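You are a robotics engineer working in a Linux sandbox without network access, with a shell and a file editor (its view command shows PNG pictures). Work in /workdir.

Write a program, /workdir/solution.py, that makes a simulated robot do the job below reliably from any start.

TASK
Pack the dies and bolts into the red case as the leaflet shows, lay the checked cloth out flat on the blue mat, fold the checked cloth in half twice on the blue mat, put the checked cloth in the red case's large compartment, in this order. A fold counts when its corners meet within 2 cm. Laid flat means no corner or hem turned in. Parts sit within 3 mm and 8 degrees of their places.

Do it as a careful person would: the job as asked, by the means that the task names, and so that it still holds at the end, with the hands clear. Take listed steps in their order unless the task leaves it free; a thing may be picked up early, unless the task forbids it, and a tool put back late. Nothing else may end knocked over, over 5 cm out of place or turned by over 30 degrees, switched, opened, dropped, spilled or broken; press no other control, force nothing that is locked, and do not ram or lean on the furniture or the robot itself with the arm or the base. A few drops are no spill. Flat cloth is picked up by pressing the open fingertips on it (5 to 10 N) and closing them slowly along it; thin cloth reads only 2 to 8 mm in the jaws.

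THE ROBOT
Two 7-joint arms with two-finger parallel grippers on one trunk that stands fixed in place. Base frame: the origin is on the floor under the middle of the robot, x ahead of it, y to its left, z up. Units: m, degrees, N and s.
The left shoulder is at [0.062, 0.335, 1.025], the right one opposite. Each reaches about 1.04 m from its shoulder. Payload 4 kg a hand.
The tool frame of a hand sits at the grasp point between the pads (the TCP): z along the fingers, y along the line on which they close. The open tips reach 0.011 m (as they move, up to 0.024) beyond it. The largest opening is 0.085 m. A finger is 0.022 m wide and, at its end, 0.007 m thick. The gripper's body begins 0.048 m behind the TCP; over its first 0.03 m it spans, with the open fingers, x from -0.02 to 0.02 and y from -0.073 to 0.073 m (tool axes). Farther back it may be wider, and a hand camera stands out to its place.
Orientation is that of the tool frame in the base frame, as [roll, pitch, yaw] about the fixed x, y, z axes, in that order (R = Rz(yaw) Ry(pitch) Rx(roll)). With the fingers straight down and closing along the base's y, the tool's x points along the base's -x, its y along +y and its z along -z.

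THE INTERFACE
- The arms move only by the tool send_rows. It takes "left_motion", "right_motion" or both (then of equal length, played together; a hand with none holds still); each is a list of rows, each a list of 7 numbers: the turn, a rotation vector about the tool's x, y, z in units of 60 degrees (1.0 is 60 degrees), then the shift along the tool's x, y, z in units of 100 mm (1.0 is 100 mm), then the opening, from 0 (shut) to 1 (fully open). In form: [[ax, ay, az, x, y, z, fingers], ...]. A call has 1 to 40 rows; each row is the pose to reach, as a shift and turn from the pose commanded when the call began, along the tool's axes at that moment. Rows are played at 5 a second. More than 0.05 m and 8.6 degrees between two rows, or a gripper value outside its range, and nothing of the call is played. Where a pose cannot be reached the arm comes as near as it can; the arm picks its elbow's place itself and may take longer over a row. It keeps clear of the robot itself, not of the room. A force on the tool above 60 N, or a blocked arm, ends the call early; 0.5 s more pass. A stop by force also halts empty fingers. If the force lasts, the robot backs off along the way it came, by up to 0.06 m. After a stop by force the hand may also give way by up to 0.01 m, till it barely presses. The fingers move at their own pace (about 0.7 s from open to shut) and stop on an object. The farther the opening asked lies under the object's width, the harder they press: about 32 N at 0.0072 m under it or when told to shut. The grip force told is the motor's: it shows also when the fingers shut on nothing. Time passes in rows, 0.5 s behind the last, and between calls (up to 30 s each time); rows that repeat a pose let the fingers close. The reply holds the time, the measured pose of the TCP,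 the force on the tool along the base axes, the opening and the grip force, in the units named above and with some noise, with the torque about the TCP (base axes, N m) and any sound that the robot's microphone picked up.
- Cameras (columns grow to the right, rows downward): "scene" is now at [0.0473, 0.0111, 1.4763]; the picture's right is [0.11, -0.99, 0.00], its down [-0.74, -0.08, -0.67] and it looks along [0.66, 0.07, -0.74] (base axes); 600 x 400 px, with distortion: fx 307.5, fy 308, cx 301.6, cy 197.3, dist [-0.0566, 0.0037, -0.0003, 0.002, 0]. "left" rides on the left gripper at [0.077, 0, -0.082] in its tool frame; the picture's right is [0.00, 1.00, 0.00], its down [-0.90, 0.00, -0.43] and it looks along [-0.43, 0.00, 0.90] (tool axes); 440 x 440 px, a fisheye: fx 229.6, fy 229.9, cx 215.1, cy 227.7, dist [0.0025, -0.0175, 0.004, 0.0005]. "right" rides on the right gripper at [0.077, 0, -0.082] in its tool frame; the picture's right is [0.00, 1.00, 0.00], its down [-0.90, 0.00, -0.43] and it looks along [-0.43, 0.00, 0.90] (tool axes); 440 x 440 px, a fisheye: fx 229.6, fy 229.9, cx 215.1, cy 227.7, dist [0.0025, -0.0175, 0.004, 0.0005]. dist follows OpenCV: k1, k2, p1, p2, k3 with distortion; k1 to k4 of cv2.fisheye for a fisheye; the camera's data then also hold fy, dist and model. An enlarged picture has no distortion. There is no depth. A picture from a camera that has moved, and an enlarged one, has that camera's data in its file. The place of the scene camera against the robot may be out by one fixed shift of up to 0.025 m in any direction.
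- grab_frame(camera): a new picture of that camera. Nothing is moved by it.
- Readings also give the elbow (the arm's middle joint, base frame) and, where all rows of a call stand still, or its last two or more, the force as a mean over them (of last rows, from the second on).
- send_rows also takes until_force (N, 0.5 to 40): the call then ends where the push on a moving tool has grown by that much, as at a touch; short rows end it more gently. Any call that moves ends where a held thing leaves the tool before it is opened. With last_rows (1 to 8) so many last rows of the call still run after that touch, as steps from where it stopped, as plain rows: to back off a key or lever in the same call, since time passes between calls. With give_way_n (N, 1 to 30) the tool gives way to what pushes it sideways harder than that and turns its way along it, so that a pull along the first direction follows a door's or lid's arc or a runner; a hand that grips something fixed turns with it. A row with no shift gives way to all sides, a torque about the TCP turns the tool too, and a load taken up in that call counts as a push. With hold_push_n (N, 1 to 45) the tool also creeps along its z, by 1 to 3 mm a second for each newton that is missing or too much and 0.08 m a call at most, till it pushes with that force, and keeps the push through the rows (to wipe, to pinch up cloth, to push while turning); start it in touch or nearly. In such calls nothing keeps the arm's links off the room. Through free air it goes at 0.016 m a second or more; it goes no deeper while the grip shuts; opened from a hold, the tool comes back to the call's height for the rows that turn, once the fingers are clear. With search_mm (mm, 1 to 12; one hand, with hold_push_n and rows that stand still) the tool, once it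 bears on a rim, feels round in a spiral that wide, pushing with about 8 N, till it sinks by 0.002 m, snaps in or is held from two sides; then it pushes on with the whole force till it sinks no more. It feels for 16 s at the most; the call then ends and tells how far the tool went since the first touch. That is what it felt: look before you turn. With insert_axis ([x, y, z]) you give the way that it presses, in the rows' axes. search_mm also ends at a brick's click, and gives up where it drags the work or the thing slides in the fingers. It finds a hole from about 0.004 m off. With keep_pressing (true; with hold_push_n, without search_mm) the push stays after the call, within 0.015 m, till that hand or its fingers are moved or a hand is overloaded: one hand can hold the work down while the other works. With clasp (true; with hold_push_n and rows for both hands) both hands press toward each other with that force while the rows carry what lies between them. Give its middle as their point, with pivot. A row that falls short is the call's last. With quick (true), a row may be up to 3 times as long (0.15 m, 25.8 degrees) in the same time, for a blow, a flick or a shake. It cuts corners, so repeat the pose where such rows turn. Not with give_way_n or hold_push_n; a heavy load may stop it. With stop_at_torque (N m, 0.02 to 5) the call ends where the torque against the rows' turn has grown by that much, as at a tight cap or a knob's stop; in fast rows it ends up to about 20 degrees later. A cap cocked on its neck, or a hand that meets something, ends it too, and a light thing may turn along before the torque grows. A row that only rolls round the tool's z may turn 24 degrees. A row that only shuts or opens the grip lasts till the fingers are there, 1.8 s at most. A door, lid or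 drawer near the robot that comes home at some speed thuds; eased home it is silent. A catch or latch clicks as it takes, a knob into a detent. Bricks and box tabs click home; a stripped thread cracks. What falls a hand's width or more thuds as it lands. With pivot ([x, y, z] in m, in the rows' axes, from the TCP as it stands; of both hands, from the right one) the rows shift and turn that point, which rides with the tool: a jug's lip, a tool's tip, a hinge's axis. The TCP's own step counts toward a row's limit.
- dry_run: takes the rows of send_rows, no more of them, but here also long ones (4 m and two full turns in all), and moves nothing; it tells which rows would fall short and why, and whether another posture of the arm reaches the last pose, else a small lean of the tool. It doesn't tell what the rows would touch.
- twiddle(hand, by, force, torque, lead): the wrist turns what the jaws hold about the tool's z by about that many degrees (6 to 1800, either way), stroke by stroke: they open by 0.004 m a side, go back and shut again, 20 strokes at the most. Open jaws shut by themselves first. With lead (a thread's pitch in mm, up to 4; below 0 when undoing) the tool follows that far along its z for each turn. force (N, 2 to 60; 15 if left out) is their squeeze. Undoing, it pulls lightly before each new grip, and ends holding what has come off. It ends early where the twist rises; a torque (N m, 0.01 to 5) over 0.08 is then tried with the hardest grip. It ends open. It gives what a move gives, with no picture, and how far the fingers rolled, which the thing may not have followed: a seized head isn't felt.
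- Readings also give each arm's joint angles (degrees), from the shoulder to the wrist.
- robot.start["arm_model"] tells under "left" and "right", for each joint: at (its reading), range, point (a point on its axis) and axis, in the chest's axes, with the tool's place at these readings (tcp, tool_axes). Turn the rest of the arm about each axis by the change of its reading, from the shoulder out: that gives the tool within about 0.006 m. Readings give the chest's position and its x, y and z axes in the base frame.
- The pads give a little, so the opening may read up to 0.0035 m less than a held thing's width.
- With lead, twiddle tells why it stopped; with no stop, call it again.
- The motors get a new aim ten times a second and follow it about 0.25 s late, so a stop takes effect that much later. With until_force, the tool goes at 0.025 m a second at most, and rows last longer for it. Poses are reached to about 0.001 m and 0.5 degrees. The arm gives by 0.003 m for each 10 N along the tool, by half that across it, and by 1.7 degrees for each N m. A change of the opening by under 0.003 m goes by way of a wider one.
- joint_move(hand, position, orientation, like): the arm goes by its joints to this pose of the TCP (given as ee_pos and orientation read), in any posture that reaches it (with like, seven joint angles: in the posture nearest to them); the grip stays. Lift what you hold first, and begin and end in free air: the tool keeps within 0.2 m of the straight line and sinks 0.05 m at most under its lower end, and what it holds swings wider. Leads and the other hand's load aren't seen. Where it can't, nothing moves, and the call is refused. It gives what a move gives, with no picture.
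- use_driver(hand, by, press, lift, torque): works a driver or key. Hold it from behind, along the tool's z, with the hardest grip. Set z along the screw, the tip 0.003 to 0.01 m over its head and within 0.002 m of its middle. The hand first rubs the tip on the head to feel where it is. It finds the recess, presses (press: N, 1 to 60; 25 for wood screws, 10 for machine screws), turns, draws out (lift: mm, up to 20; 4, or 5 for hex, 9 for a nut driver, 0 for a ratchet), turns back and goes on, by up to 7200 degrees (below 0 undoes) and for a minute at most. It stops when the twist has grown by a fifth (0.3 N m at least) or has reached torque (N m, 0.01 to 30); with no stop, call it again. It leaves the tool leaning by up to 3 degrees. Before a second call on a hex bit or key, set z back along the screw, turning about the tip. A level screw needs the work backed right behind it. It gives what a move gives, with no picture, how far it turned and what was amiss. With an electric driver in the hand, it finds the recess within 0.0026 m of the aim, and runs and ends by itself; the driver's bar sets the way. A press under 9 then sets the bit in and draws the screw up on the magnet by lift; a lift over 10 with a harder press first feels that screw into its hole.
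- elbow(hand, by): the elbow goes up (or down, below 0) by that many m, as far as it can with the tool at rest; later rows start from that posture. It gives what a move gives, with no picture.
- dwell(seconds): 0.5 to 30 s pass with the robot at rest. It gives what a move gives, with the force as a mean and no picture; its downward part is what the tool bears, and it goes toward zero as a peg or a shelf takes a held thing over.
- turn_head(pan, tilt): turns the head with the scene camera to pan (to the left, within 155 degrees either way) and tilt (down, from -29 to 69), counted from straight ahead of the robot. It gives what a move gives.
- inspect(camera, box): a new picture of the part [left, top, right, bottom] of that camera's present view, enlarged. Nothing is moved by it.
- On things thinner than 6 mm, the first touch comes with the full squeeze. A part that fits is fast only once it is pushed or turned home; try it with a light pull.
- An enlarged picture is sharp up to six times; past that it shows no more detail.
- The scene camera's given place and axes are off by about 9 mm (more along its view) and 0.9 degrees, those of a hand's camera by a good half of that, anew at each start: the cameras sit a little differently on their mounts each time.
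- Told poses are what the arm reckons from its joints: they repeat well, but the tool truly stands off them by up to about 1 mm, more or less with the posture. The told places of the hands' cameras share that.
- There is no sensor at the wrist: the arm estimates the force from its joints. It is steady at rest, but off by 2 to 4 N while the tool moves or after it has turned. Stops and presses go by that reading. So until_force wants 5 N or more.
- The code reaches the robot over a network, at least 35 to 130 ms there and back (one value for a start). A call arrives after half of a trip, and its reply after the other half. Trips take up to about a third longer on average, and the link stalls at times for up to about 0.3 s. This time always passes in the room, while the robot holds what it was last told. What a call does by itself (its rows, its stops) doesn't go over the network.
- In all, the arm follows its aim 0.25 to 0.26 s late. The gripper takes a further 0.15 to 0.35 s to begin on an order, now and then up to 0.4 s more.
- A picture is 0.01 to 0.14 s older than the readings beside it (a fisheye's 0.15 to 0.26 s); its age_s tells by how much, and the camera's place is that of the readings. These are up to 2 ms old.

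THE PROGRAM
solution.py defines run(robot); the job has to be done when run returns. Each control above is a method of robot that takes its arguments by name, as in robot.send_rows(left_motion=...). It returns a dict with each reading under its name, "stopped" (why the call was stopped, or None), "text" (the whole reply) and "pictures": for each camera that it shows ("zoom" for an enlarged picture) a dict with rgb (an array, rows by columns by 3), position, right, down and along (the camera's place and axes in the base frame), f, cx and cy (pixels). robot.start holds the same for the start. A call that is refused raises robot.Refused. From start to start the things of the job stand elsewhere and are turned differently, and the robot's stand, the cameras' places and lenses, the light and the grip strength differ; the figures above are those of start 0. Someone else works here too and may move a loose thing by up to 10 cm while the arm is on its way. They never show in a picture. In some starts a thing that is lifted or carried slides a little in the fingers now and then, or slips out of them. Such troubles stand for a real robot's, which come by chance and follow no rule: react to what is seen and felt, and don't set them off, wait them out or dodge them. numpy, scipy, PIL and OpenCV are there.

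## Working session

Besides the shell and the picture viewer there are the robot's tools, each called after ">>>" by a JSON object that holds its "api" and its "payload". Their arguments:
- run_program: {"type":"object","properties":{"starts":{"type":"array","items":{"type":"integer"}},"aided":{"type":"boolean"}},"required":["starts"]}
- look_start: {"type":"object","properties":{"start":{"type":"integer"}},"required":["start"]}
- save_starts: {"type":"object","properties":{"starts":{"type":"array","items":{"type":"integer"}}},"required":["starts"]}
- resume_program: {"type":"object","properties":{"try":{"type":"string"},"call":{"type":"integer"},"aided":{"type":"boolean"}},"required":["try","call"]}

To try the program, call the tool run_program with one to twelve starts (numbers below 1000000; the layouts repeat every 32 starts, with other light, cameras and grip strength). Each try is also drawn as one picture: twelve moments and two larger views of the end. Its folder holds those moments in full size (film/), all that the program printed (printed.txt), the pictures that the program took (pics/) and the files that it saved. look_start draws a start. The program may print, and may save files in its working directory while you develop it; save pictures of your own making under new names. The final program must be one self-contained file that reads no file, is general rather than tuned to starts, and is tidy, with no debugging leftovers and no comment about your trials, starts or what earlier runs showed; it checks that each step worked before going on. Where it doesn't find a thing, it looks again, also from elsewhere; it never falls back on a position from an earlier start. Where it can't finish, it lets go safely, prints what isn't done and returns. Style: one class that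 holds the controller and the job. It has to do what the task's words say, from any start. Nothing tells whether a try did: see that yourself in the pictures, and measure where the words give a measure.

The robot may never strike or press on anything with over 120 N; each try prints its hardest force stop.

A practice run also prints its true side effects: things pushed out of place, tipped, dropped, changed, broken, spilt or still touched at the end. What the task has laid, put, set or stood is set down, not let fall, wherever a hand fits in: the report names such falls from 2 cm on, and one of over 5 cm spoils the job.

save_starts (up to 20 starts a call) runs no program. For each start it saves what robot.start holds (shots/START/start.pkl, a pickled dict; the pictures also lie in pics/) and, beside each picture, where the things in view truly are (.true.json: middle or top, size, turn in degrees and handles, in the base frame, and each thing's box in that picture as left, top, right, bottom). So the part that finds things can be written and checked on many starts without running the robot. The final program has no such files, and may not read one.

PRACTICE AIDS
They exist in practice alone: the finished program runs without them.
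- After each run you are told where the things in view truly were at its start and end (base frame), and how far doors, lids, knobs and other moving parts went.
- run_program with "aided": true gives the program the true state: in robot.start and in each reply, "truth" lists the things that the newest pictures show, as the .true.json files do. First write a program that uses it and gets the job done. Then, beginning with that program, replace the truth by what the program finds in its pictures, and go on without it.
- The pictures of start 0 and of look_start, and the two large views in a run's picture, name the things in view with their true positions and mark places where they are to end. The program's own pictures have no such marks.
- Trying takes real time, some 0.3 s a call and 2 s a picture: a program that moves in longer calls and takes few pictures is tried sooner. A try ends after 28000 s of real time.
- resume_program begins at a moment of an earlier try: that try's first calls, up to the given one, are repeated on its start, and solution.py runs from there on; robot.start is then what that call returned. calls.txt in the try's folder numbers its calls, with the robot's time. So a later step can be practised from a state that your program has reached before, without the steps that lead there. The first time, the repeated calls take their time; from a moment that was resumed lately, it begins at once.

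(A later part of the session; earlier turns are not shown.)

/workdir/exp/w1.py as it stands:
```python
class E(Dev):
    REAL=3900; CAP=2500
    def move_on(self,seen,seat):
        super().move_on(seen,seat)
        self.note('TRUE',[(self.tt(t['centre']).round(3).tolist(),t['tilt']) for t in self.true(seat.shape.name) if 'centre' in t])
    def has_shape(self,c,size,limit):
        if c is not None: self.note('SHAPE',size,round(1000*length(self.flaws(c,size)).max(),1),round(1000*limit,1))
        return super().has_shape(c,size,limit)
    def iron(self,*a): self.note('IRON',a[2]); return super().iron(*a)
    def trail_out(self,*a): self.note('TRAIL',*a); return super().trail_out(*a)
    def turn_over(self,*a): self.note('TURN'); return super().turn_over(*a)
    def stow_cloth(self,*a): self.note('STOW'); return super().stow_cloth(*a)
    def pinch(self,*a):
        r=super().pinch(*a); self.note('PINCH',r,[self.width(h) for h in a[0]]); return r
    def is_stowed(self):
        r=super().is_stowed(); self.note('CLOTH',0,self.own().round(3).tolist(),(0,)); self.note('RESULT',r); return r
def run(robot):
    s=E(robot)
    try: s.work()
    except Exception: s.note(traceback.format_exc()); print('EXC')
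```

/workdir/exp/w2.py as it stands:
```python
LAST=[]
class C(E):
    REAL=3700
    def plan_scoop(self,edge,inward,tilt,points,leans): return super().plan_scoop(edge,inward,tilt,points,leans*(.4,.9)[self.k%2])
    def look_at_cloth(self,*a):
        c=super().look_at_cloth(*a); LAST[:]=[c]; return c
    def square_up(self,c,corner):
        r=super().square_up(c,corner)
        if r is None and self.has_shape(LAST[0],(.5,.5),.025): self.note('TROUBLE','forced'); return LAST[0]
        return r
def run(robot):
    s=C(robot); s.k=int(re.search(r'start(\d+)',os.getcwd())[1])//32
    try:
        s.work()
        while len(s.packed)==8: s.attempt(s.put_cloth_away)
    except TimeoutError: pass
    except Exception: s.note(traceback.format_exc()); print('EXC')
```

```bash
cd /workdir && python3 tools/build.py exp/dev.py exp/w1.py exp/w2.py && cat exp/dev.py && sed -n 250,442p src/40_cloth.py
```

```text
import os, time, json, pickle, traceback
np.set_printoptions(precision=4, suppress=True, linewidth=200)
class Dev(DieSetJob):
    CAP=1000; REAL=3000
    def __init__(self, robot):
        self.n=0; self.t0=time.time(); self.log=open('log.txt','w'); self.pics=0
        super().__init__(robot); pickle.dump(dict(robot.start),open('start.pkl','wb'))
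    def note(self,*a):
        print(f"[{self.n} {self.readings['clock']:.0f}s {time.time()-self.t0:.0f}r]",*a,file=self.log,flush=True)
    def state(self):
        return {k:v for k,v in self.__dict__.items() if k not in('robot','log','readings','first_pictures','t0','pics','loose','packed')}|dict(mirages=[],loose_=[(x.shape.name,*x[1:]) for x in self.loose],packed_=[SEATS.index(x) for x in self.packed])
    def call(self,control,**kw):
        self.n+=1
        if self.readings['clock']>self.CAP or time.time()-self.t0>self.REAL or os.path.exists('/workdir/STOP'): raise TimeoutError('cap')
        r=super().call(control,**kw)
        if control in('grab_frame','inspect'):
            p=dict(next(iter(r['pictures'].values())),camera=kw['camera'])
            pickle.dump(dict(pic=p,state=self.state(),readings={k:v for k,v in self.readings.items() if k!='pictures'}),open(f'p{self.n:03d}.pkl','wb'))
            self.note(' ',control,kw)
        else:
            hs=[h for h in HANDS if h+'_motion' in kw or kw.get('hand')==h]
            self.note(' ',control,{k:(len(v) if 'motion' in k else v) for k,v in kw.items() if k not in('position','orientation','like','hand')},*[f"{h[0]}{self.pose(h).round(4)} F{r[h+'_ft_force']} w{r[h+'_gripper_width']} g{r[h+'_grasp_force']} e{self.to_table(h,r[h+'_elbow'],np.eye(3))[0].round(2)} j{self.joints(h).round().astype(int).tolist()}" for h in hs],(r['stopped'] or '')[:150],{k:v for k,v in r.items() if not k.startswith(('left_','right_','chest','head')) and 'joints allow' not in k and k not in('stopped','text','clock','truth','pictures')} or '')
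        return r
    def true(self,name):
        return [t for t in self.readings.get('truth',[]) if name in t['name']]
    def tt(self,p): return self.to_table(self.near_hand,p,np.eye(3))[0]
    def own(self):
        c=self.true('checked cloth')
        return np.array([self.tt(p) for p in c[0]['own_corners']]) if c else np.full((4,3),9.)
    def peek(self,box=None):
        p=self.first_pictures['scene']
        px=self.project(p,np.array([[-.2,.25,0],[-.2,-.25,0],[.2,.25,.36],[.2,-.25,.36]]) if box is None else np.array(box))
        self.call('inspect',camera='scene',box=[int(v) for v in (*np.maximum(px.min(0),0),*np.minimum(px.max(0),(600,400)))])
    def look_at_cloth(self,*a,**k):
        c=super().look_at_cloth(*a,**k); t=self.true('checked cloth')
        self.note('CLOTH',c and round(c.area,4),self.own().round(3).tolist(),t and (t[0]['lies_open'],t[0]['top_z']))
        return c
    @classmethod
    def resume(cls,robot,run,upto=9999):
        import glob,re
        if '_' not in run:
            key=lambda d:abs(np.array(pickle.load(open(sorted(glob.glob(d+'/p*.pkl'))[-1],'rb'))['readings']['head pan, tilt'])-robot.start['head pan, tilt']).sum()
            run=min(glob.glob(f'/workdir/runs/{run}_*'),key=key).split('/')[-1]; print(run)
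        s=cls.__new__(cls); d=pickle.load(open([f for f in sorted(glob.glob(f'/workdir/runs/{run}/p*.pkl')) if int(f[-7:-4])<=upto][-1],'rb'))
        s.__dict__.update(d['state']); s.loose=[Sighting({q.shape.name:q.shape for q in SEATS}[x[0]],*x[1:]) for x in d['state'].get('loose_',[])]; s.packed=[SEATS[i] for i in d['state'].get('packed_',[])]; s.robot=robot; s.n=0; s.t0=time.time(); s.log=open('log.txt','w')
        s.readings={**d['readings'],**robot.start}
        st=pickle.load(open(glob.glob(f"/workdir/runs/*_start{run.split('start')[1]}/start.pkl")[0],'rb'))
        now=s.readings; s.readings=st; s.first_pictures={n:s.prepare(st['pictures'][n],n) for n in s.frame}; s.readings=now
        s.gap={h:(s.width(h) if s.readings[h+'_grasp_force']<3 else 0) for h in HANDS}
        return s
        """Ways on which hands take the cloth through stations (a point for each hand), and a cost.

        At each station the hands are turned from the given poses, and may be given a lean: a level
        vector that tells which way the fingers slant, and how far."""
        ways, worst = {hand: [] for hand in poses}, 0.0
        for index, (station, turn) in enumerate(zip(stations, np.broadcast_to(turns, len(stations)))):
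            choices = {}
            for (hand, pose), point in zip(poses.items(), station):
                out = self.outward(hand, pose)
                heading = out + wrap(pose[HEADING] - out) + turn
                pitch = min(pose[PITCH], 24) if leans is None else leans[index] @ direction(heading)
                choices[hand] = self.hold_choices(hand, point, heading, pitch)
            chosen, cost = self.pair_up(choices)
            if chosen is None:
                return None, np.inf
            worst = max(worst, cost)
            for hand, pose in chosen.items():
                ways[hand].append(pose)
        return ways, worst

    def carry(self, poses, stations, turns=0.0, leans=None, step=0.028):
        """Takes the cloth, pinched in the given poses, through stations; True if it stays held."""
        ways, _ = self.plan_carry(poses, stations, turns, leans)
        if ways is None:
            raise RuntimeError("the arms cannot carry the cloth that way")
        self.note("CARRY", *[np.array(way)[:, 3:6].round().astype(int).tolist() for way in ways.values()])
        self.go(ways, step=step)
        return all(self.has_hold(hand) for hand in poses)

    def abreast(self, middles, across, span):
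        """Stations for both hands on either side of the middles, the left one toward `across`."""
        half = at_height(direction(across) * span / 2, 0)
        return np.stack([middles + half, middles - half], axis=1)

    def hoist(self, poses, over, goal, turn, span, lean=None):
        """Lifts the cloth in both hands over a spot, and turns it on the way to a goal."""
        left, right = (fingertips(pose) for pose in poses.values())
        shares = np.linspace(0, 1, int(abs(turn) / 25) + 2)
        middles = np.linspace(at_height(over, goal[Z]), goal, len(shares))
        stations = self.abreast(middles, bearing(left - right) + shares * turn, span)
        return self.carry(poses, stations, shares * turn, None if lean is None else [lean] * len(shares))

    def trailing(self, end, heading, hang, drag):
        """Points through which a hanging cloth is laid down, drawn straight on the way.

        Its lower edge comes down on a shallow slope, so that it trails and does not tuck under."""
        profile = [(hang + drag + 0.04, hang + 0.04), (hang + drag + 0.035, hang + 0.012),
                   (hang + drag - 0.035, hang - 0.018), (drag, 0.025), (0, 0.007)]
        return np.array([at_height(end - back * direction(heading), z) for back, z in profile])

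    def over_edge(self, end, hang):
        """Points through which a hanging cloth is drawn up over the table's front edge and laid
        down.  The edge strokes its lower hem straight."""
        profile = [(self.front_edge - 0.04, hang + 0.04), (self.front_edge - 0.04, hang / 2),
                   (self.front_edge + 0.06, hang / 4 + 0.01), (end[X] - 0.03, 0.025), (end[X], end[Z])]
        return np.array([(x, end[Y], z) for x, z in profile])

    def strain(self, stations):
        """A cost for how far out, and how far across each other, stations take the arms."""
        shoulders = np.array([self.shoulder(hand)[:2] for hand in HANDS])
        points = np.array(stations)[..., :2]
        crossed = np.abs(wrap(bearing(points[:, 0] - points[:, 1]) - bearing(shoulders[0] - shoulders[1])))
        out = np.maximum(length(points - shoulders).max(0) - 0.7, 0)
        if crossed.max() > 110 or out.max() > 0.26:
            return np.inf
        return 1000 * (out ** 2).sum() + 2 * max(crossed.max() - 45, 0)

    # ------------------------------------------------------------------ spreading the cloth

    def trail_out(self, spot, end=None, heading=None):
        """Lifts the cloth by one spot and trails it out, across the mat unless told otherwise.
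        A corner comes last."""
        poses = self.handiest({hand: self.spot_choices(hand, spot, 0.04) for hand in HANDS})
        hand, = poses
        if end is None:
            heading = 180 + 45 * np.sign(self.shoulder(hand)[Y])
            end = 0.13 * direction(heading)
        if self.pinch(poses):
            points = at_height(0.9 * spot, 0.25), *self.trailing(end, heading, 0.28, 0.06)
            self.carry(poses, [[point] for point in points],
                       wrap(self.outward(hand, np.zeros(2)) - poses[hand][HEADING]), step=0.035)
        self.let_go([hand])

    def hem_ends(self, cloth, tip):
        """The far ends of the two nearly straight stretches of outline that meet at a tip."""
        start = np.argmin(length(cloth.outline - tip.point))
        for sense in (1, -1):
            run = np.roll(cloth.outline, -start, axis=0)[::sense][4:230]
            bend = np.abs(wrap(bearing(run[10:] - run[:-10]) - bearing(run[10:] - tip.point)))
            yield run[np.argmax(np.append(bend, 99) > 30)]

    def pairs_to_lift(self, cloth):
        """Pairs of points to lift the cloth by, with the odds that they lie on one hem."""
        pairs = []
        for first, second in itertools.combinations(cloth.tips, 2):
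            chord = second.point - first.point
            slants = wrap(np.array([first.inward - bearing(chord), bearing(-chord) - second.inward]))
            askew = min(np.abs(wrap(slants - side)).max() for side in (45, -45))
            odds = (0.1, 0.3, 1.0)[first.corner + second.corner] * np.interp(askew, (15, 45), (1, 0.5))
            odds *= np.interp(length(chord), (0.07, 0.1, 0.25, 0.275, 0.3), (0, 0.8, 1, 1, 0.05))
            pairs.append((odds, np.array([first.point, second.point])))
        for tip in cloth.tips:
            for end in self.hem_ends(cloth, tip) if tip.corner else ():
                odds = np.interp(length(end - tip.point), (0.09, 0.12, 0.2), (0, 0.45, 0.7))
                pairs.append((odds, np.array([tip.point, end])))
        for points in self.lifted_by[-1:]:
            pairs = [(odds * (0.3 if odds < 0.8 and length(pair[:, None] - points).min(1).max() < 0.06
                              else 1), pair) for odds, pair in pairs]
        return sorted((pair for pair in pairs if pair[0] > 0.12), key=lambda pair: -pair[0])

    def plan_spread(self, cloth, points, gap):
        """How to lift the cloth by two points, the left hand's first, and which way to lay it.

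        It is laid toward the side that the held hem faces, or that hem would end turned over."""
        chord = bearing(points[0] - points[1])
        facing = np.sign((points.mean(0) - cloth.outline.mean(0)) @ direction(chord + 90))
        options = []
        for across in (0, 90, 180):
            heading = across + 90 * facing
            place = CLOTH_PLACE - (0.015 * (across != 90), 0)
            end = place + 0.125 * direction(heading)
            middles = (self.trailing(end, heading, 0.24, 0.035) if heading
                       else self.over_edge(at_height(end, 0.007), 0.24))
            cost = self.strain(self.abreast(middles, across, 0.22)) + 0.3 * abs(wrap(across - chord))
            backhand = (heading != 0) * (250 if cloth.area > 0.6 * CLOTH_SIDE ** 2 else 50)
            options.append((cost + backhand + self.strain([points]), across, middles))
        cost, across, middles = min(options, key=lambda option: option[0])
        if np.isinf(cost):
            return cost, None, across, middles
        poses, awkward = self.pair_up({
            hand: self.tip_choices(hand, cloth, point, chord + 90, gap, wrap(across - chord))
            for hand, point in zip(HANDS, points)}, gap + 0.005)
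        if poses and length(fingertips(poses["left"]) - fingertips(poses["right"])) < 0.09:
            cost = np.inf
        return cost + awkward, poses, across, middles

    def span(self):
        return length(fingertips(self.pose("left")) - fingertips(self.pose("right")))

    def draw_taut(self, across):
        """Moves the hands apart till the cloth pulls, or as far as one hem could reach."""
        outward = at_height(direction(across), 0) * max(CLOTH_SIDE - self.span(), 0.002) / 2
        self.move({hand: [changed(self.pose(hand), sign * outward)]
                   for hand, sign in zip(HANDS, (1, -1))}, 0.004, until_force=5)

    def spread_once(self, cloth, gap):
        """Lifts the cloth in both hands and lays it down again; False if a pinch missed."""
        plans = [(odds, *self.plan_spread(cloth, points, gap))
                 for odds, pair in self.pairs_to_lift(cloth)[:5] for points in (pair, pair[::-1])]
        plans = [plan for plan in plans if np.isfinite(plan[1])]
        if not plans:
            self.trail_out(self.spot_by_edge(cloth))
            return True
        odds, cost, poses, across, middles = max(plans, key=lambda plan: plan[0] - plan[1] / 600)
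        self.note("PAIR", odds, cost, across, [fingertips(p)[:2] for p in poses.values()], [p[3:5] for p in poses.values()])
        caught = self.pinch(poses, np.mean([fingertips(pose)[:2] for pose in poses.values()], axis=0))
        if caught:
            left, right = (fingertips(self.pose(hand)) for hand in HANDS)
            turn = wrap(across - bearing(left - right))
            lean = 30 * unit(middles[-1, :2] - middles[0, :2])
            over = at_height(middles[[0, -1]].mean(0), 0.28)
            if self.hoist(poses, over, (over + middles[0]) / 2, turn, min(self.span() - 0.005, 0.22), lean):
                self.draw_taut(across)
            self.note("SPAN", self.span(), [self.width(h) for h in HANDS])
            stations = self.abreast(middles, across, self.span() - 0.008)
            undo = self.span() > 0.165
            if undo:
                stations[-2] = at_height(stations[-1], 0.024)
                stations[-1] = self.abreast(at_height(middles[-1:], 0.004), across, self.span() - 0.032)[0]
                stations[-2:, :, :2] -= 0.012 * unit(lean)
            held = self.carry(poses, stations, turn, np.outer((1, 1, 1, 0.55, 0.45), lean))
            self.lifted_by.append(stations[-1, :, :2])
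            if undo and held:
                self.note("UNDO")
                self.undo_pinches(np.outer((1, -1), direction(across)) * (0.019 + gap / 2) + 0.012 * unit(lean), gap)
                return True
        self.let_go(HANDS)
        return caught

    def spot_by_edge(self, cloth):
        """Some spot of the cloth, near its outline, that has room for both fingertips."""
        ground = level_grid((0, 0), MAP_HALF, MAP_STEP)
        spots = ground[np.abs(cloth.depth - min(0.026, cloth.depth.max())) < 0.002]
        return spots[self.chance.integers(len(spots))]

    def smooth(self, cloth, hem, way):
        """Draws the cloth across the mat by the ends of a hem: wrinkles sink, and what is tucked
        under rolls out behind."""
        middle, plans = cloth.outline.mean(0), []
        reaching = at_height(way, 0) * (way[X] > 0.01)
        for ends in (hem, hem[::-1]):
            spots = ends + 0.026 * unit(middle - ends)
            poses, cost = self.pair_up({hand: self.spot_choices(hand, spot + reaching[:2], 0.002)
```

```bash
cd /workdir && grep -n "^import\|^from" solution.py; cat tools/build.py; python3 - <<'E'
import ast,builtins
src=open('/workdir/solution.py').read()
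t=ast.parse(src)
ns={}
exec(compile(src,'s','exec'),ns)
import symtable
def walk(tb):
    for s in tb.get_symbols():
        if s.is_global() and s.is_referenced() and s.get_name() not in ns and not hasattr(builtins,s.get_name()): print('undef',tb.get_name(),s.get_name())
    for c in tb.get_children(): walk(c)
walk(symtable.symtable(src,'s','exec'))
import re
C=ns['C']
for a in sorted(set(re.findall(r'self\.(\w+)',src))):
    if not hasattr(C,a) and not re.search(r'self\.'+a+r'\b[^=\n]*=[^=]',src): print('attr',a)
E
```

```text
9:import contextlib
10:import itertools
11:import re
12:from collections import namedtuple
14:import cv2
15:import numpy as np
16:from scipy import ndimage
17:from scipy.optimize import least_squares
18:from scipy.spatial.transform import Rotation
2086:import os, time, json, pickle, traceback
import sys,glob
src=''.join(open(f).read() for f in sorted(glob.glob('/workdir/src/*.py')))
open('/workdir/tools/core.py','w').write(src)
for f in sys.argv[1:]: src+='\n'+open(f).read()
open('/workdir/solution.py','w').write(src)
undef top side
undef top x
undef top z
undef top ball
undef top size
undef top r
undef top h
undef top y
attr k
```

>>> {"api": "run_program", "payload": {"starts": [385,398,402,388,391,389,426,432,446,438,440,436], "aided": true}}

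```text
start 385: the program ran to its end; ended at 1411 s after 556 calls; force stops 0; side effects: dc cloth is still touched; picture: runs/054_start385/film.png
truly, at the start (base frame, m): small socket die middle [0.167, 0.716, 0.751], turned -154.0 degrees; small spigot die middle [0.481, 0.532, 0.753], turned 2.0 degrees; medium socket die middle [0.358, 0.434, 0.754], turned 153.0 degrees; medium spigot die middle [0.104, 0.66, 0.752], turned 18.0 degrees; large socket die middle [0.258, 0.803, 0.753], turned 177.0 degrees; large spigot die middle [0.2, 0.635, 0.753], turned -6.0 degrees; die bolt middle [0.233, 0.566, 0.761], turned 160.0 degrees; die bolt middle [0.391, 0.56, 0.763], turned -30.0 degrees; checked cloth middle [0.35, 0.816, 0.755], its own corners [[0.283, 0.87, 0.746], [0.345, 0.889, 0.745], [0.389, 0.705, 0.741], [0.277, 0.795, 0.768]], 28% lying open; blue mat top [0.486, 0.5, 0.742], turned -45.0 degrees; red case's large compartment top [0.653, 0.236, 0.744], turned -45.0 degrees
truly, at the end (base frame, m): small socket die middle [0.739, 0.41, 0.755], turned -34.0 degrees; small spigot die middle [0.698, 0.368, 0.755], turned 10.0 degrees; medium socket die middle [0.775, 0.373, 0.756], turned 93.0 degrees; medium spigot die middle [0.734, 0.331, 0.756], turned 161.0 degrees; large socket die middle [0.819, 0.329, 0.757], turned 22.0 degrees; large spigot die middle [0.778, 0.287, 0.757], turned -150.0 degrees; die bolt middle [0.735, 0.371, 0.765], turned -174.0 degrees; die bolt middle [0.775, 0.331, 0.765], turned -19.0 degrees; checked cloth middle [0.552, 0.4, 0.92], its own corners [[0.602, 0.483, 1.023], [0.645, 0.484, 0.821], [0.494, 0.307, 0.778], [0.468, 0.337, 1.03]], 17% lying open; blue mat top [0.486, 0.5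, 0.742], turned -45.0 degrees; red case's large compartment top [0.653, 0.236, 0.744], turned -45.0 degrees; red die case middle [0.698, 0.281, 0.752], turned -45.0 degrees; leaflet middle [0.698, 0.784, 0.873], turned -26.0 degrees

start 398: the program ran to its end; ended at 1383 s after 534 calls; force stops 0; side effects: dc cloth is still touched; picture: runs/054_start398/film.png
truly, at the start (base frame, m): small socket die middle [0.721, 0.234, 0.753], turned -137.0 degrees; small spigot die middle [0.597, 0.376, 0.751], turned 114.0 degrees; medium socket die middle [0.657, 0.447, 0.752], turned -139.0 degrees; medium spigot die middle [0.771, 0.404, 0.752], turned -63.0 degrees; large socket die middle [0.668, 0.078, 0.755], turned -157.0 degrees; large spigot die middle [0.624, 0.295, 0.753], turned 33.0 degrees; die bolt middle [0.668, 0.135, 0.763], turned -122.0 degrees; die bolt middle [0.523, 0.292, 0.761], turned -179.0 degrees; checked cloth middle [0.835, 0.365, 0.755], its own corners [[0.8, 0.457, 0.744], [0.867, 0.428, 0.745], [0.811, 0.237, 0.743], [0.796, 0.405, 0.741]], 22% lying open; blue mat top [0.697, 0.06, 0.742], turned -90.0 degrees; red case's large compartment top [0.629, -0.245, 0.744], turned -90.0 degrees; red die case middle [0.692, -0.245, 0.752], turned -90.0 degrees
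truly, at the end (base frame, m): small socket die middle [0.812, -0.184, 0.755], turned 72.0 degrees; small spigot die middle [0.753, -0.184, 0.755], turned -71.0 degrees; medium socket die middle [0.812, -0.235, 0.756], turned 96.0 degrees; medium spigot die middle [0.754, -0.235, 0.756], turned -124.0 degrees; large socket die middle [0.812, -0.297, 0.757], turned 169.0 degrees; large spigot die middle [0.753, -0.297, 0.757], turned -40.0 degrees; die bolt middle [0.783, -0.264, 0.765], turned -154.0 degrees; die bolt middle [0.782, -0.209, 0.765], turned 12.0 degrees; checked cloth middle [0.714, 0.033, 0.747], its own corners [[0.798, 0.047, 0.744], [0.588, -0.067, 0.743], [0.579, 0.134, 0.748], [0.82, 0.132, 0.753]], 66% lying open; blue mat top [0.697, 0.06, 0.742], turned -90.0 degrees; red case's large compartment top [0.629, -0.245, 0.744], turned -90.0 degrees; leaflet middle [1.0, -0.02, 0.873], turned -90.0 degrees; red die case middle [0.692, -0.245, 0.752], turned -90.0 degrees

start 402: the program ran to its end; ended at 175 s after 86 calls; force stops 0; side effects: none; picture: runs/054_start402/film.png
truly, at the start (base frame, m): small socket die middle [0.76, 0.406, 0.751], turned 179.0 degrees; small spigot die middle [0.739, 0.215, 0.753], turned 76.0 degrees; medium socket die middle [0.724, 0.281, 0.752], turned 1.0 degrees; medium spigot die middle [0.519, 0.275, 0.752], turned -100.0 degrees; large socket die middle [0.553, 0.435, 0.753], turned 13.0 degrees; large spigot die middle [0.575, 0.113, 0.755], turned -175.0 degrees; die bolt middle [0.654, 0.207, 0.763], turned -161.0 degrees; die bolt middle [0.695, 0.445, 0.761], turned -9.0 degrees; checked cloth middle [0.839, 0.365, 0.757], its own corners [[0.802, 0.459, 0.75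], [0.872, 0.425, 0.744], [0.803, 0.25, 0.741], [0.766, 0.377, 0.741]], 22% lying open; blue mat top [0.697, 0.06, 0.742], turned -90.0 degrees; red case's large compartment top [0.629, -0.245, 0.744], turned -90.0 degrees; red die case middle [0.692, -0.245, 0.752], turned -90.0 degrees
truly, at the end (base frame, m): small socket die middle [0.76, 0.406, 0.751], turned 179.0 degrees; small spigot die middle [0.739, 0.215, 0.753], turned 76.0 degrees; medium socket die middle [0.724, 0.281, 0.752], turned 1.0 degrees; medium spigot die middle [0.519, 0.275, 0.752], turned -100.0 degrees; large socket die middle [0.553, 0.435, 0.753], turned 13.0 degrees; large spigot die middle [0.575, 0.113, 0.755], turned -175.0 degrees; die bolt middle [0.654, 0.207, 0.763], turned -161.0 degrees; die bolt middle [0.695, 0.445, 0.761], turned -9.0 degrees; checked cloth middle [0.839, 0.365, 0.757], its own corners [[0.802, 0.459, 0.75], [0.872, 0.425, 0.744], [0.803, 0.25, 0.741], [0.766, 0.377, 0.741]], 22% lying open; blue mat top [0.697, 0.06, 0.742], turned -90.0 degrees; red case's large compartment top [0.629, -0.245, 0.744], turned -90.0 degrees; red die case middle [0.692, -0.245, 0.752], turned -90.0 degrees
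  return _methods._mean(a, axis=axis, dtype=dtype,
  ret = um.true_divide(
Stopped because the right camera's pictures of the mat do not agree.  Not done: finding the mat; packing the dies and bolts; spreading, folding and stowing the cloth.

start 388: the program ran to its end; ended at 1476 s after 571 calls; force stops 0; side effects: dc cloth is still touched; picture: runs/054_start388/film.png
truly, at the start (base frame, m): small socket die middle [0.692, 0.461, 0.751], turned -163.0 degrees; small spigot die middle [0.568, 0.158, 0.753], turned 110.0 degrees; medium socket die middle [0.515, 0.31, 0.752], turned 93.0 degrees; medium spigot die middle [0.735, 0.265, 0.752], turned -91.0 degrees; large socket die middle [0.615, 0.418, 0.753], turned -166.0 degrees; large spigot die middle [0.609, 0.29, 0.753], turned 169.0 degrees; die bolt middle [0.552, 0.371, 0.761], turned 34.0 degrees; die bolt middle [0.74, 0.352, 0.761], turned -72.0 degrees; checked cloth middle [0.851, 0.351, 0.758], its own corners [[0.829, 0.437, 0.744], [0.88, 0.409, 0.743], [0.794, 0.253, 0.741], [0.768, 0.373, 0.741]], 27% lying open; blue mat top [0.697, 0.06, 0.742], turned -90.0 degrees; red case's large compartment top [0.629, -0.245, 0.744], turned -90.0 degrees; red die case middle [0.692, -0.245, 0.752], turned -90.0 degrees
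truly, at the end (base frame, m): small spigot die middle [0.754, -0.182, 0.755], turned 64.0 degrees; medium socket die middle [0.812, -0.234, 0.756], turned 18.0 degrees; medium spigot die middle [0.753, -0.235, 0.756], turned 123.0 degrees; large socket die middle [0.812, -0.297, 0.757], turned 33.0 degrees; large spigot die middle [0.753, -0.297, 0.757], turned 124.0 degrees; die bolt middle [0.783, -0.206, 0.765], turned 176.0 degrees; die bolt middle [0.784, -0.264, 0.765], turned -147.0 degrees; checked cloth middle [0.701, 0.098, 0.744], its own corners [[0.545, 0.001, 0.743], [0.6, 0.201, 0.742], [0.857, 0.191, 0.754], [0.795, -0.058, 0.746]], 89% lying open; blue mat top [0.697, 0.06, 0.742], turned -90.0 degrees; red case's large compartment top [0.629, -0.244, 0.744], turned -90.0 degrees; leaflet middle [1.071, 0.074, 0.873], turned -97.0 degrees; red die case middle [0.692, -0.244, 0.752], turned -90.0 degrees
The parts are packed, and the cloth lies folded in the case.

start 391: the program ran to its end; ended at 1274 s after 487 calls; force stops 0; side effects: dc cloth is still touched; picture: runs/054_start391/film.png
truly, at the start (base frame, m): small socket die middle [0.731, 0.3, 0.751], turned -147.0 degrees; small spigot die middle [0.557, 0.25, 0.752], turned -169.0 degrees; medium socket die middle [0.696, 0.134, 0.754], turned -175.0 degrees; medium spigot die middle [0.696, 0.229, 0.754], turned 180.0 degrees; large socket die middle [0.619, 0.326, 0.753], turned -88.0 degrees; large spigot die middle [0.686, 0.441, 0.753], turned -125.0 degrees; die bolt middle [0.581, 0.453, 0.761], turned -49.0 degrees; die bolt middle [0.508, 0.212, 0.761], turned -26.0 degrees; checked cloth middle [0.849, 0.273, 0.757], its own corners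 [[0.819, 0.361, 0.743], [0.884, 0.325, 0.744], [0.816, 0.166, 0.743], [0.758, 0.283, 0.746]], 29% lying open; blue mat top [0.697, 0.06, 0.742], turned -90.0 degrees; red case's large compartment top [0.629, -0.245, 0.744], turned -90.0 degrees; red die case middle [0.692, -0.245, 0.752], turned -90.0 degrees
truly, at the end (base frame, m): small socket die middle [0.812, -0.184, 0.755], turned 61.0 degrees; small spigot die middle [0.753, -0.184, 0.755], turned 142.0 degrees; medium socket die middle [0.812, -0.236, 0.756], turned 155.0 degrees; medium spigot die middle [0.753, -0.236, 0.756], turned 177.0 degrees; large socket die middle [0.812, -0.298, 0.757], turned -133.0 degrees; large spigot die middle [0.753, -0.297, 0.757], turned 134.0 degrees; die bolt middle [0.784, -0.209, 0.765], turned -159.0 degrees; die bolt middle [0.782, -0.265, 0.765], turned -100.0 degrees; checked cloth middle [0.705, 0.058, 0.745], its own corners [[0.571, 0.177, 0.743], [0.804, 0.2, 0.748], [0.844, -0.057, 0.75], [0.605, -0.06, 0.764]], 91% lying open; blue mat top [0.697, 0.06, 0.742], turned -90.0 degrees; red case's large compartment top [0.629, -0.245, 0.744], turned -90.0 degrees; red die case middle [0.692, -0.245, 0.752], turned -90.0 degrees; leaflet middle [1.035, -0.006, 0.873], turned -107.0 degrees
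The parts are packed, and the cloth lies folded in the case.

start 389: the program ran to its end; ended at 1368 s after 521 calls; force stops 0; side effects: dc cloth is still touched; picture: runs/054_start389/film.png
truly, at the start (base frame, m): small socket die middle [0.592, -0.2, 0.751], turned 176.0 degrees; small spigot die middle [0.518, -0.204, 0.751], turned 150.0 degrees; medium socket die middle [0.492, -0.404, 0.754], turned -176.0 degrees; medium spigot die middle [0.487, -0.273, 0.754], turned 97.0 degrees; large socket die middle [0.663, -0.156, 0.753], turned 10.0 degrees; large spigot die middle [0.786, -0.28, 0.753], turned -60.0 degrees; die bolt middle [0.615, -0.281, 0.761], turned 22.0 degrees; die bolt middle [0.686, -0.209, 0.761], turned -25.0 degrees; checked cloth middle [0.815, -0.399, 0.759], its own corners [[0.868, -0.315, 0.744], [0.87, -0.389, 0.744], [0.72, -0.411, 0.741], [0.76, -0.322, 0.741]], 28% lying open; blue mat top [0.5, -0.486, 0.742], turned -135.0 degrees; red case's large compartment top [0.236, -0.653, 0.744], turned -135.0 degrees; red die case middle [0.281, -0.698, 0.752], turned -135.0 degrees; leaflet middle [0.756, -0.761, 0.873], turned -123.0 degrees
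truly, at the end (base frame, m): small socket die middle [0.409, -0.739, 0.755], turned 103.0 degrees; small spigot die middle [0.368, -0.697, 0.755], turned 39.0 degrees; medium socket die middle [0.372, -0.776, 0.756], turned -146.0 degrees; medium spigot die middle [0.33, -0.735, 0.756], turned -58.0 degrees; large socket die middle [0.328, -0.82, 0.757], turned -13.0 degrees; large spigot die middle [0.287, -0.778, 0.757], turned -97.0 degrees; die bolt middle [0.332, -0.775, 0.765], turned 18.0 degrees; die bolt middle [0.37, -0.737, 0.765], turned -146.0 degrees; checked cloth middle [0.446, -0.522, 0.748], its own corners [[0.459, -0.357, 0.751], [0.574, -0.54, 0.742], [0.448, -0.588, 0.742], [0.327, -0.519, 0.75]], 60% lying open; blue mat top [0.5, -0.486, 0.742], turned -135.0 degrees; red case's large compartment top [0.236, -0.653, 0.744], turned -135.0 degrees; red die case middle [0.281, -0.698, 0.752], turned -135.0 degrees; leaflet middle [0.756, -0.761, 0.873], turned -123.0 degrees

start 426: the program ran to its end; ended at 1548 s after 603 calls; force stops 0; side effects: dc cloth is still touched; picture: runs/054_start426/film.png
truly, at the start (base frame, m): small socket die middle [0.77, 0.423, 0.751], turned -173.0 degrees; small spigot die middle [0.54, 0.462, 0.751], turned 65.0 degrees; medium socket die middle [0.685, 0.281, 0.752], turned -1.0 degrees; medium spigot die middle [0.612, 0.355, 0.752], turned -17.0 degrees; large socket die middle [0.522, 0.4, 0.753], turned -17.0 degrees; large spigot die middle [0.663, 0.187, 0.755], turned 99.0 degrees; die bolt middle [0.595, 0.262, 0.761], turned -132.0 degrees; die bolt middle [0.691, 0.435, 0.761], turned -51.0 degrees; checked cloth middle [0.805, 0.379, 0.755], its own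 corners [[0.787, 0.463, 0.743], [0.849, 0.436, 0.744], [0.772, 0.26, 0.741], [0.702, 0.401, 0.744]], 30% lying open; blue mat top [0.697, 0.06, 0.742], turned -90.0 degrees; red case's large compartment top [0.629, -0.245, 0.744], turned -90.0 degrees; red die case middle [0.692, -0.245, 0.752], turned -90.0 degrees
truly, at the end (base frame, m): small socket die middle [0.811, -0.183, 0.755], turned 178.0 degrees; small spigot die middle [0.753, -0.184, 0.755], turned -135.0 degrees; medium socket die middle [0.812, -0.235, 0.756], turned -8.0 degrees; medium spigot die middle [0.753, -0.235, 0.756], turned 3.0 degrees; large socket die middle [0.812, -0.297, 0.757], turned -177.0 degrees; large spigot die middle [0.752, -0.297, 0.757], turned 60.0 degrees; die bolt middle [0.783, -0.265, 0.765], turned 163.0 degrees; die bolt middle [0.782, -0.208, 0.765], turned 168.0 degrees; checked cloth middle [0.702, 0.054, 0.744], its own corners [[0.567, 0.182, 0.743], [0.611, -0.055, 0.746], [0.836, -0.065, 0.743], [0.83, 0.189, 0.743]], 94% lying open; blue mat top [0.697, 0.06, 0.742], turned -90.0 degrees; red case's large compartment top [0.629, -0.245, 0.744], turned -90.0 degrees; red die case middle [0.692, -0.245, 0.752], turned -90.0 degrees; leaflet middle [1.072, -0.04, 0.873], turned -73.0 degrees

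start 432: the program ran to its end; ended at 2193 s after 594 calls; force stops 0; side effects: none; picture: runs/054_start432/film.png
truly, at the start (base frame, m): small socket die middle [0.557, 0.199, 0.753], turned -48.0 degrees; small spigot die middle [0.703, 0.174, 0.753], turned -117.0 degrees; medium socket die middle [0.72, 0.44, 0.752], turned 180.0 degrees; medium spigot die middle [0.659, 0.263, 0.752], turned 118.0 degrees; large socket die middle [0.555, 0.328, 0.753], turned -102.0 degrees; large spigot die middle [0.63, 0.431, 0.753], turned 102.0 degrees; die bolt middle [0.61, 0.308, 0.761], turned 154.0 degrees; die bolt middle [0.747, 0.266, 0.746], turned -31.0 degrees; checked cloth middle [0.828, 0.323, 0.758], its own corners [[0.821, 0.414, 0.741], [0.879, 0.381, 0.742], [0.772, 0.229, 0.743], [0.722, 0.326, 0.741]], 30% lying open; blue mat top [0.697, 0.06, 0.742], turned -90.0 degrees; red case's large compartment top [0.629, -0.245, 0.744], turned -90.0 degrees; red die case middle [0.692, -0.245, 0.752], turned -90.0 degrees
truly, at the end (base frame, m): small socket die middle [0.812, -0.183, 0.755], turned -129.0 degrees; small spigot die middle [0.752, -0.183, 0.755], turned -158.0 degrees; medium socket die middle [0.812, -0.235, 0.756], turned 41.0 degrees; medium spigot die middle [0.753, -0.236, 0.756], turned 113.0 degrees; large socket die middle [0.811, -0.298, 0.757], turned -162.0 degrees; large spigot die middle [0.753, -0.298, 0.757], turned -26.0 degrees; die bolt middle [0.783, -0.265, 0.765], turned 95.0 degrees; die bolt middle [0.625, 0.012, 0.747], turned -67.0 degrees; checked cloth middle [0.828, 0.323, 0.758], its own corners [[0.821, 0.414, 0.741], [0.879, 0.381, 0.742], [0.772, 0.229, 0.743], [0.72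, 0.322, 0.741]], 30% lying open; blue mat top [0.697, 0.06, 0.742], turned -90.0 degrees; red case's large compartment top [0.629, -0.245, 0.744], turned -90.0 degrees; red die case middle [0.692, -0.245, 0.752], turned -90.0 degrees; leaflet middle [1.066, 0.115, 0.873], turned -78.0 degrees

start 446: the program ran to its end; ended at 1550 s after 599 calls; force stops 0; side effects: dc cloth is still touched; picture: runs/054_start446/film.png
truly, at the start (base frame, m): small socket die middle [0.704, 0.459, 0.751], turned -117.0 degrees; small spigot die middle [0.741, 0.282, 0.751], turned 76.0 degrees; medium socket die middle [0.762, 0.196, 0.754], turned 164.0 degrees; medium spigot die middle [0.541, 0.307, 0.752], turned -42.0 degrees; large socket die middle [0.548, 0.436, 0.753], turned 26.0 degrees; large spigot die middle [0.586, 0.37, 0.753], turned 7.0 degrees; die bolt middle [0.669, 0.353, 0.765], turned 69.0 degrees; die bolt middle [0.668, 0.185, 0.763], turned 135.0 degrees; checked cloth middle [0.839, 0.272, 0.758], its own corners [[0.821, 0.362, 0.748], [0.869, 0.321, 0.741], [0.783, 0.168, 0.743], [0.77, 0.333, 0.741]], 32% lying open; blue mat top [0.697, 0.06, 0.742], turned -90.0 degrees; red case's large compartment top [0.629, -0.245, 0.744], turned -90.0 degrees; red die case middle [0.692, -0.245, 0.752], turned -90.0 degrees
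truly, at the end (base frame, m): small socket die middle [0.812, -0.183, 0.755], turned 176.0 degrees; small spigot die middle [0.754, -0.184, 0.755], turned -31.0 degrees; medium socket die middle [0.812, -0.236, 0.756], turned 63.0 degrees; medium spigot die middle [0.753, -0.236, 0.756], turned -102.0 degrees; large socket die middle [0.812, -0.298, 0.757], turned -132.0 degrees; large spigot die middle [0.753, -0.298, 0.757], turned -65.0 degrees; die bolt middle [0.783, -0.209, 0.765], turned -22.0 degrees; die bolt middle [0.783, -0.265, 0.765], turned 100.0 degrees; checked cloth middle [0.627, 0.135, 0.749], its own corners [[0.567, 0.191, 0.749], [0.565, 0.192, 0.743], [0.559, 0.184, 0.743], [0.576, 0.207, 0.75]], 21% lying open; blue mat top [0.697, 0.06, 0.742], turned -90.0 degrees; red case's large compartment top [0.629, -0.245, 0.744], turned -90.0 degrees; red die case middle [0.692, -0.245, 0.752], turned -90.0 degrees; leaflet middle [1.026, 0.026, 0.873], turned -90.0 degrees
The parts are packed, and the cloth lies folded in the case.

start 438: the program ran to its end; ended at 1382 s after 562 calls; force stops 0; side effects: dc cloth is still touched; picture: runs/054_start438/film.png
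truly, at the start (base frame, m): small socket die middle [0.556, 0.17, 0.753], turned 147.0 degrees; small spigot die middle [0.688, 0.281, 0.751], turned -109.0 degrees; medium socket die middle [0.545, 0.435, 0.752], turned 165.0 degrees; medium spigot die middle [0.539, 0.311, 0.752], turned -112.0 degrees; large socket die middle [0.611, 0.307, 0.753], turned -6.0 degrees; large spigot die middle [0.627, 0.175, 0.755], turned 121.0 degrees; die bolt middle [0.628, 0.415, 0.761], turned -124.0 degrees; die bolt middle [0.74, 0.341, 0.761], turned 25.0 degrees; checked cloth middle [0.835, 0.363, 0.757], its own corners [[0.807, 0.45, 0.741], [0.858, 0.403, 0.741], [0.819, 0.248, 0.741], [0.735, 0.385, 0.741]], 33% lying open; blue mat top [0.697, 0.06, 0.742], turned -90.0 degrees; red case's large compartment top [0.629, -0.245, 0.744], turned -90.0 degrees; red die case middle [0.692, -0.245, 0.752], turned -90.0 degrees
truly, at the end (base frame, m): small socket die middle [0.812, -0.183, 0.755], turned 72.0 degrees; small spigot die middle [0.753, -0.184, 0.755], turned -96.0 degrees; medium socket die middle [0.812, -0.236, 0.756], turned 6.0 degrees; medium spigot die middle [0.753, -0.236, 0.756], turned -156.0 degrees; large socket die middle [0.812, -0.297, 0.757], turned -114.0 degrees; large spigot die middle [0.753, -0.298, 0.757], turned 82.0 degrees; die bolt middle [0.782, -0.209, 0.765], turned 130.0 degrees; die bolt middle [0.783, -0.263, 0.765], turned -3.0 degrees; checked cloth middle [0.779, 0.101, 0.75], its own corners [[0.788, -0.056, 0.745], [0.692, 0.059, 0.762], [0.756, 0.211, 0.743], [0.739, 0.151, 0.743]], 37% lying open; blue mat top [0.697, 0.06, 0.742], turned -90.0 degrees; red case's large compartment top [0.629, -0.245, 0.744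], turned -90.0 degrees; red die case middle [0.692, -0.245, 0.752], turned -90.0 degrees; leaflet middle [1.048, 0.035, 0.873], turned -101.0 degrees
The parts are packed, and the cloth lies folded in the case.

start 440: the program ran to its end; ended at 1590 s after 580 calls; force stops 0; side effects: dc cloth is still touched; picture: runs/054_start440/film.png
truly, at the start (base frame, m): small socket die middle [0.588, 0.481, 0.751], turned 87.0 degrees; small spigot die middle [0.729, 0.53, 0.751], turned 86.0 degrees; medium socket die middle [0.775, 0.285, 0.754], turned 89.0 degrees; medium spigot die middle [0.732, 0.398, 0.752], turned -48.0 degrees; large socket die middle [0.665, 0.207, 0.755], turned 115.0 degrees; large spigot die middle [0.599, 0.422, 0.753], turned 150.0 degrees; die bolt middle [0.647, 0.512, 0.761], turned -145.0 degrees; die bolt middle [0.558, 0.532, 0.761], turned -76.0 degrees; checked cloth middle [0.853, 0.429, 0.757], its own corners [[0.823, 0.515, 0.747], [0.883, 0.501, 0.745], [0.844, 0.3, 0.743], [0.748, 0.436, 0.745]], 31% lying open; blue mat top [0.697, 0.16, 0.742], turned -90.0 degrees; red case's large compartment top [0.629, -0.145, 0.744], turned -90.0 degrees
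truly, at the end (base frame, m): small socket die middle [0.811, -0.085, 0.755], turned 20.0 degrees; small spigot die middle [0.751, -0.085, 0.755], turned -79.0 degrees; medium socket die middle [0.811, -0.137, 0.756], turned 45.0 degrees; medium spigot die middle [0.751, -0.138, 0.756], turned -126.0 degrees; large socket die middle [0.81, -0.2, 0.757], turned 85.0 degrees; large spigot die middle [0.752, -0.199, 0.757], turned 5.0 degrees; die bolt middle [0.78, -0.11, 0.765], turned -61.0 degrees; die bolt middle [0.782, -0.167, 0.765], turned 155.0 degrees; checked cloth middle [0.514, 0.188, 0.927], its own corners [[0.568, 0.235, 0.985], [0.533, 0.104, 1.028], [0.516, 0.142, 0.771], [0.51, 0.254, 0.84]], 16% lying open; blue mat top [0.697, 0.16, 0.742], turned -90.0 degrees; red case's large compartment top [0.627, -0.146, 0.744], turned -90.0 degrees; red die case middle [0.69, -0.147, 0.752], turned -90.0 degrees
The parts are packed, and the cloth lies folded in the case.

start 436: the program ran to its end; ended at 1350 s after 513 calls; force stops 0; side effects: dc cloth is still touched; picture: runs/054_start436/film.png
truly, at the start (base frame, m): small socket die middle [0.513, 0.339, 0.751], turned 77.0 degrees; small spigot die middle [0.724, 0.444, 0.751], turned 44.0 degrees; medium socket die middle [0.552, 0.405, 0.752], turned 141.0 degrees; medium spigot die middle [0.58, 0.126, 0.754], turned 157.0 degrees; large socket die middle [0.576, 0.314, 0.753], turned -151.0 degrees; large spigot die middle [0.564, 0.206, 0.755], turned 10.0 degrees; die bolt middle [0.614, 0.446, 0.761], turned -124.0 degrees; die bolt middle [0.765, 0.421, 0.761], turned 21.0 degrees; checked cloth middle [0.84, 0.383, 0.757], its own corners [[0.798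, 0.452, 0.741], [0.865, 0.441, 0.744], [0.846, 0.256, 0.741], [0.748, 0.392, 0.744]], 29% lying open; blue mat top [0.697, 0.06, 0.742], turned -90.0 degrees; red case's large compartment top [0.629, -0.245, 0.744], turned -90.0 degrees
truly, at the end (base frame, m): small socket die middle [0.812, -0.183, 0.755], turned -119.0 degrees; small spigot die middle [0.753, -0.183, 0.755], turned -121.0 degrees; medium socket die middle [0.812, -0.235, 0.756], turned -2.0 degrees; medium spigot die middle [0.753, -0.235, 0.756], turned 162.0 degrees; large socket die middle [0.811, -0.298, 0.757], turned 162.0 degrees; large spigot die middle [0.752, -0.298, 0.757], turned -32.0 degrees; die bolt middle [0.782, -0.208, 0.765], turned 97.0 degrees; die bolt middle [0.782, -0.264, 0.765], turned -55.0 degrees; checked cloth middle [0.82, 0.064, 1.013], its own corners [[0.758, 0.112, 1.031], [0.78, -0.005, 1.008], [0.785, -0.006, 1.002], [0.796, 0.112, 1.024]], 24% lying open; blue mat top [0.697, 0.06, 0.742], turned -90.0 degrees; red case's large compartment top [0.629, -0.245, 0.744], turned -90.0 degrees; leaflet middle [1.043, -0.066, 0.873], turned -82.0 degrees; red die case middle [0.692, -0.245, 0.752], turned -90.0 degrees
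The parts are packed, and the cloth lies folded in the case.
```

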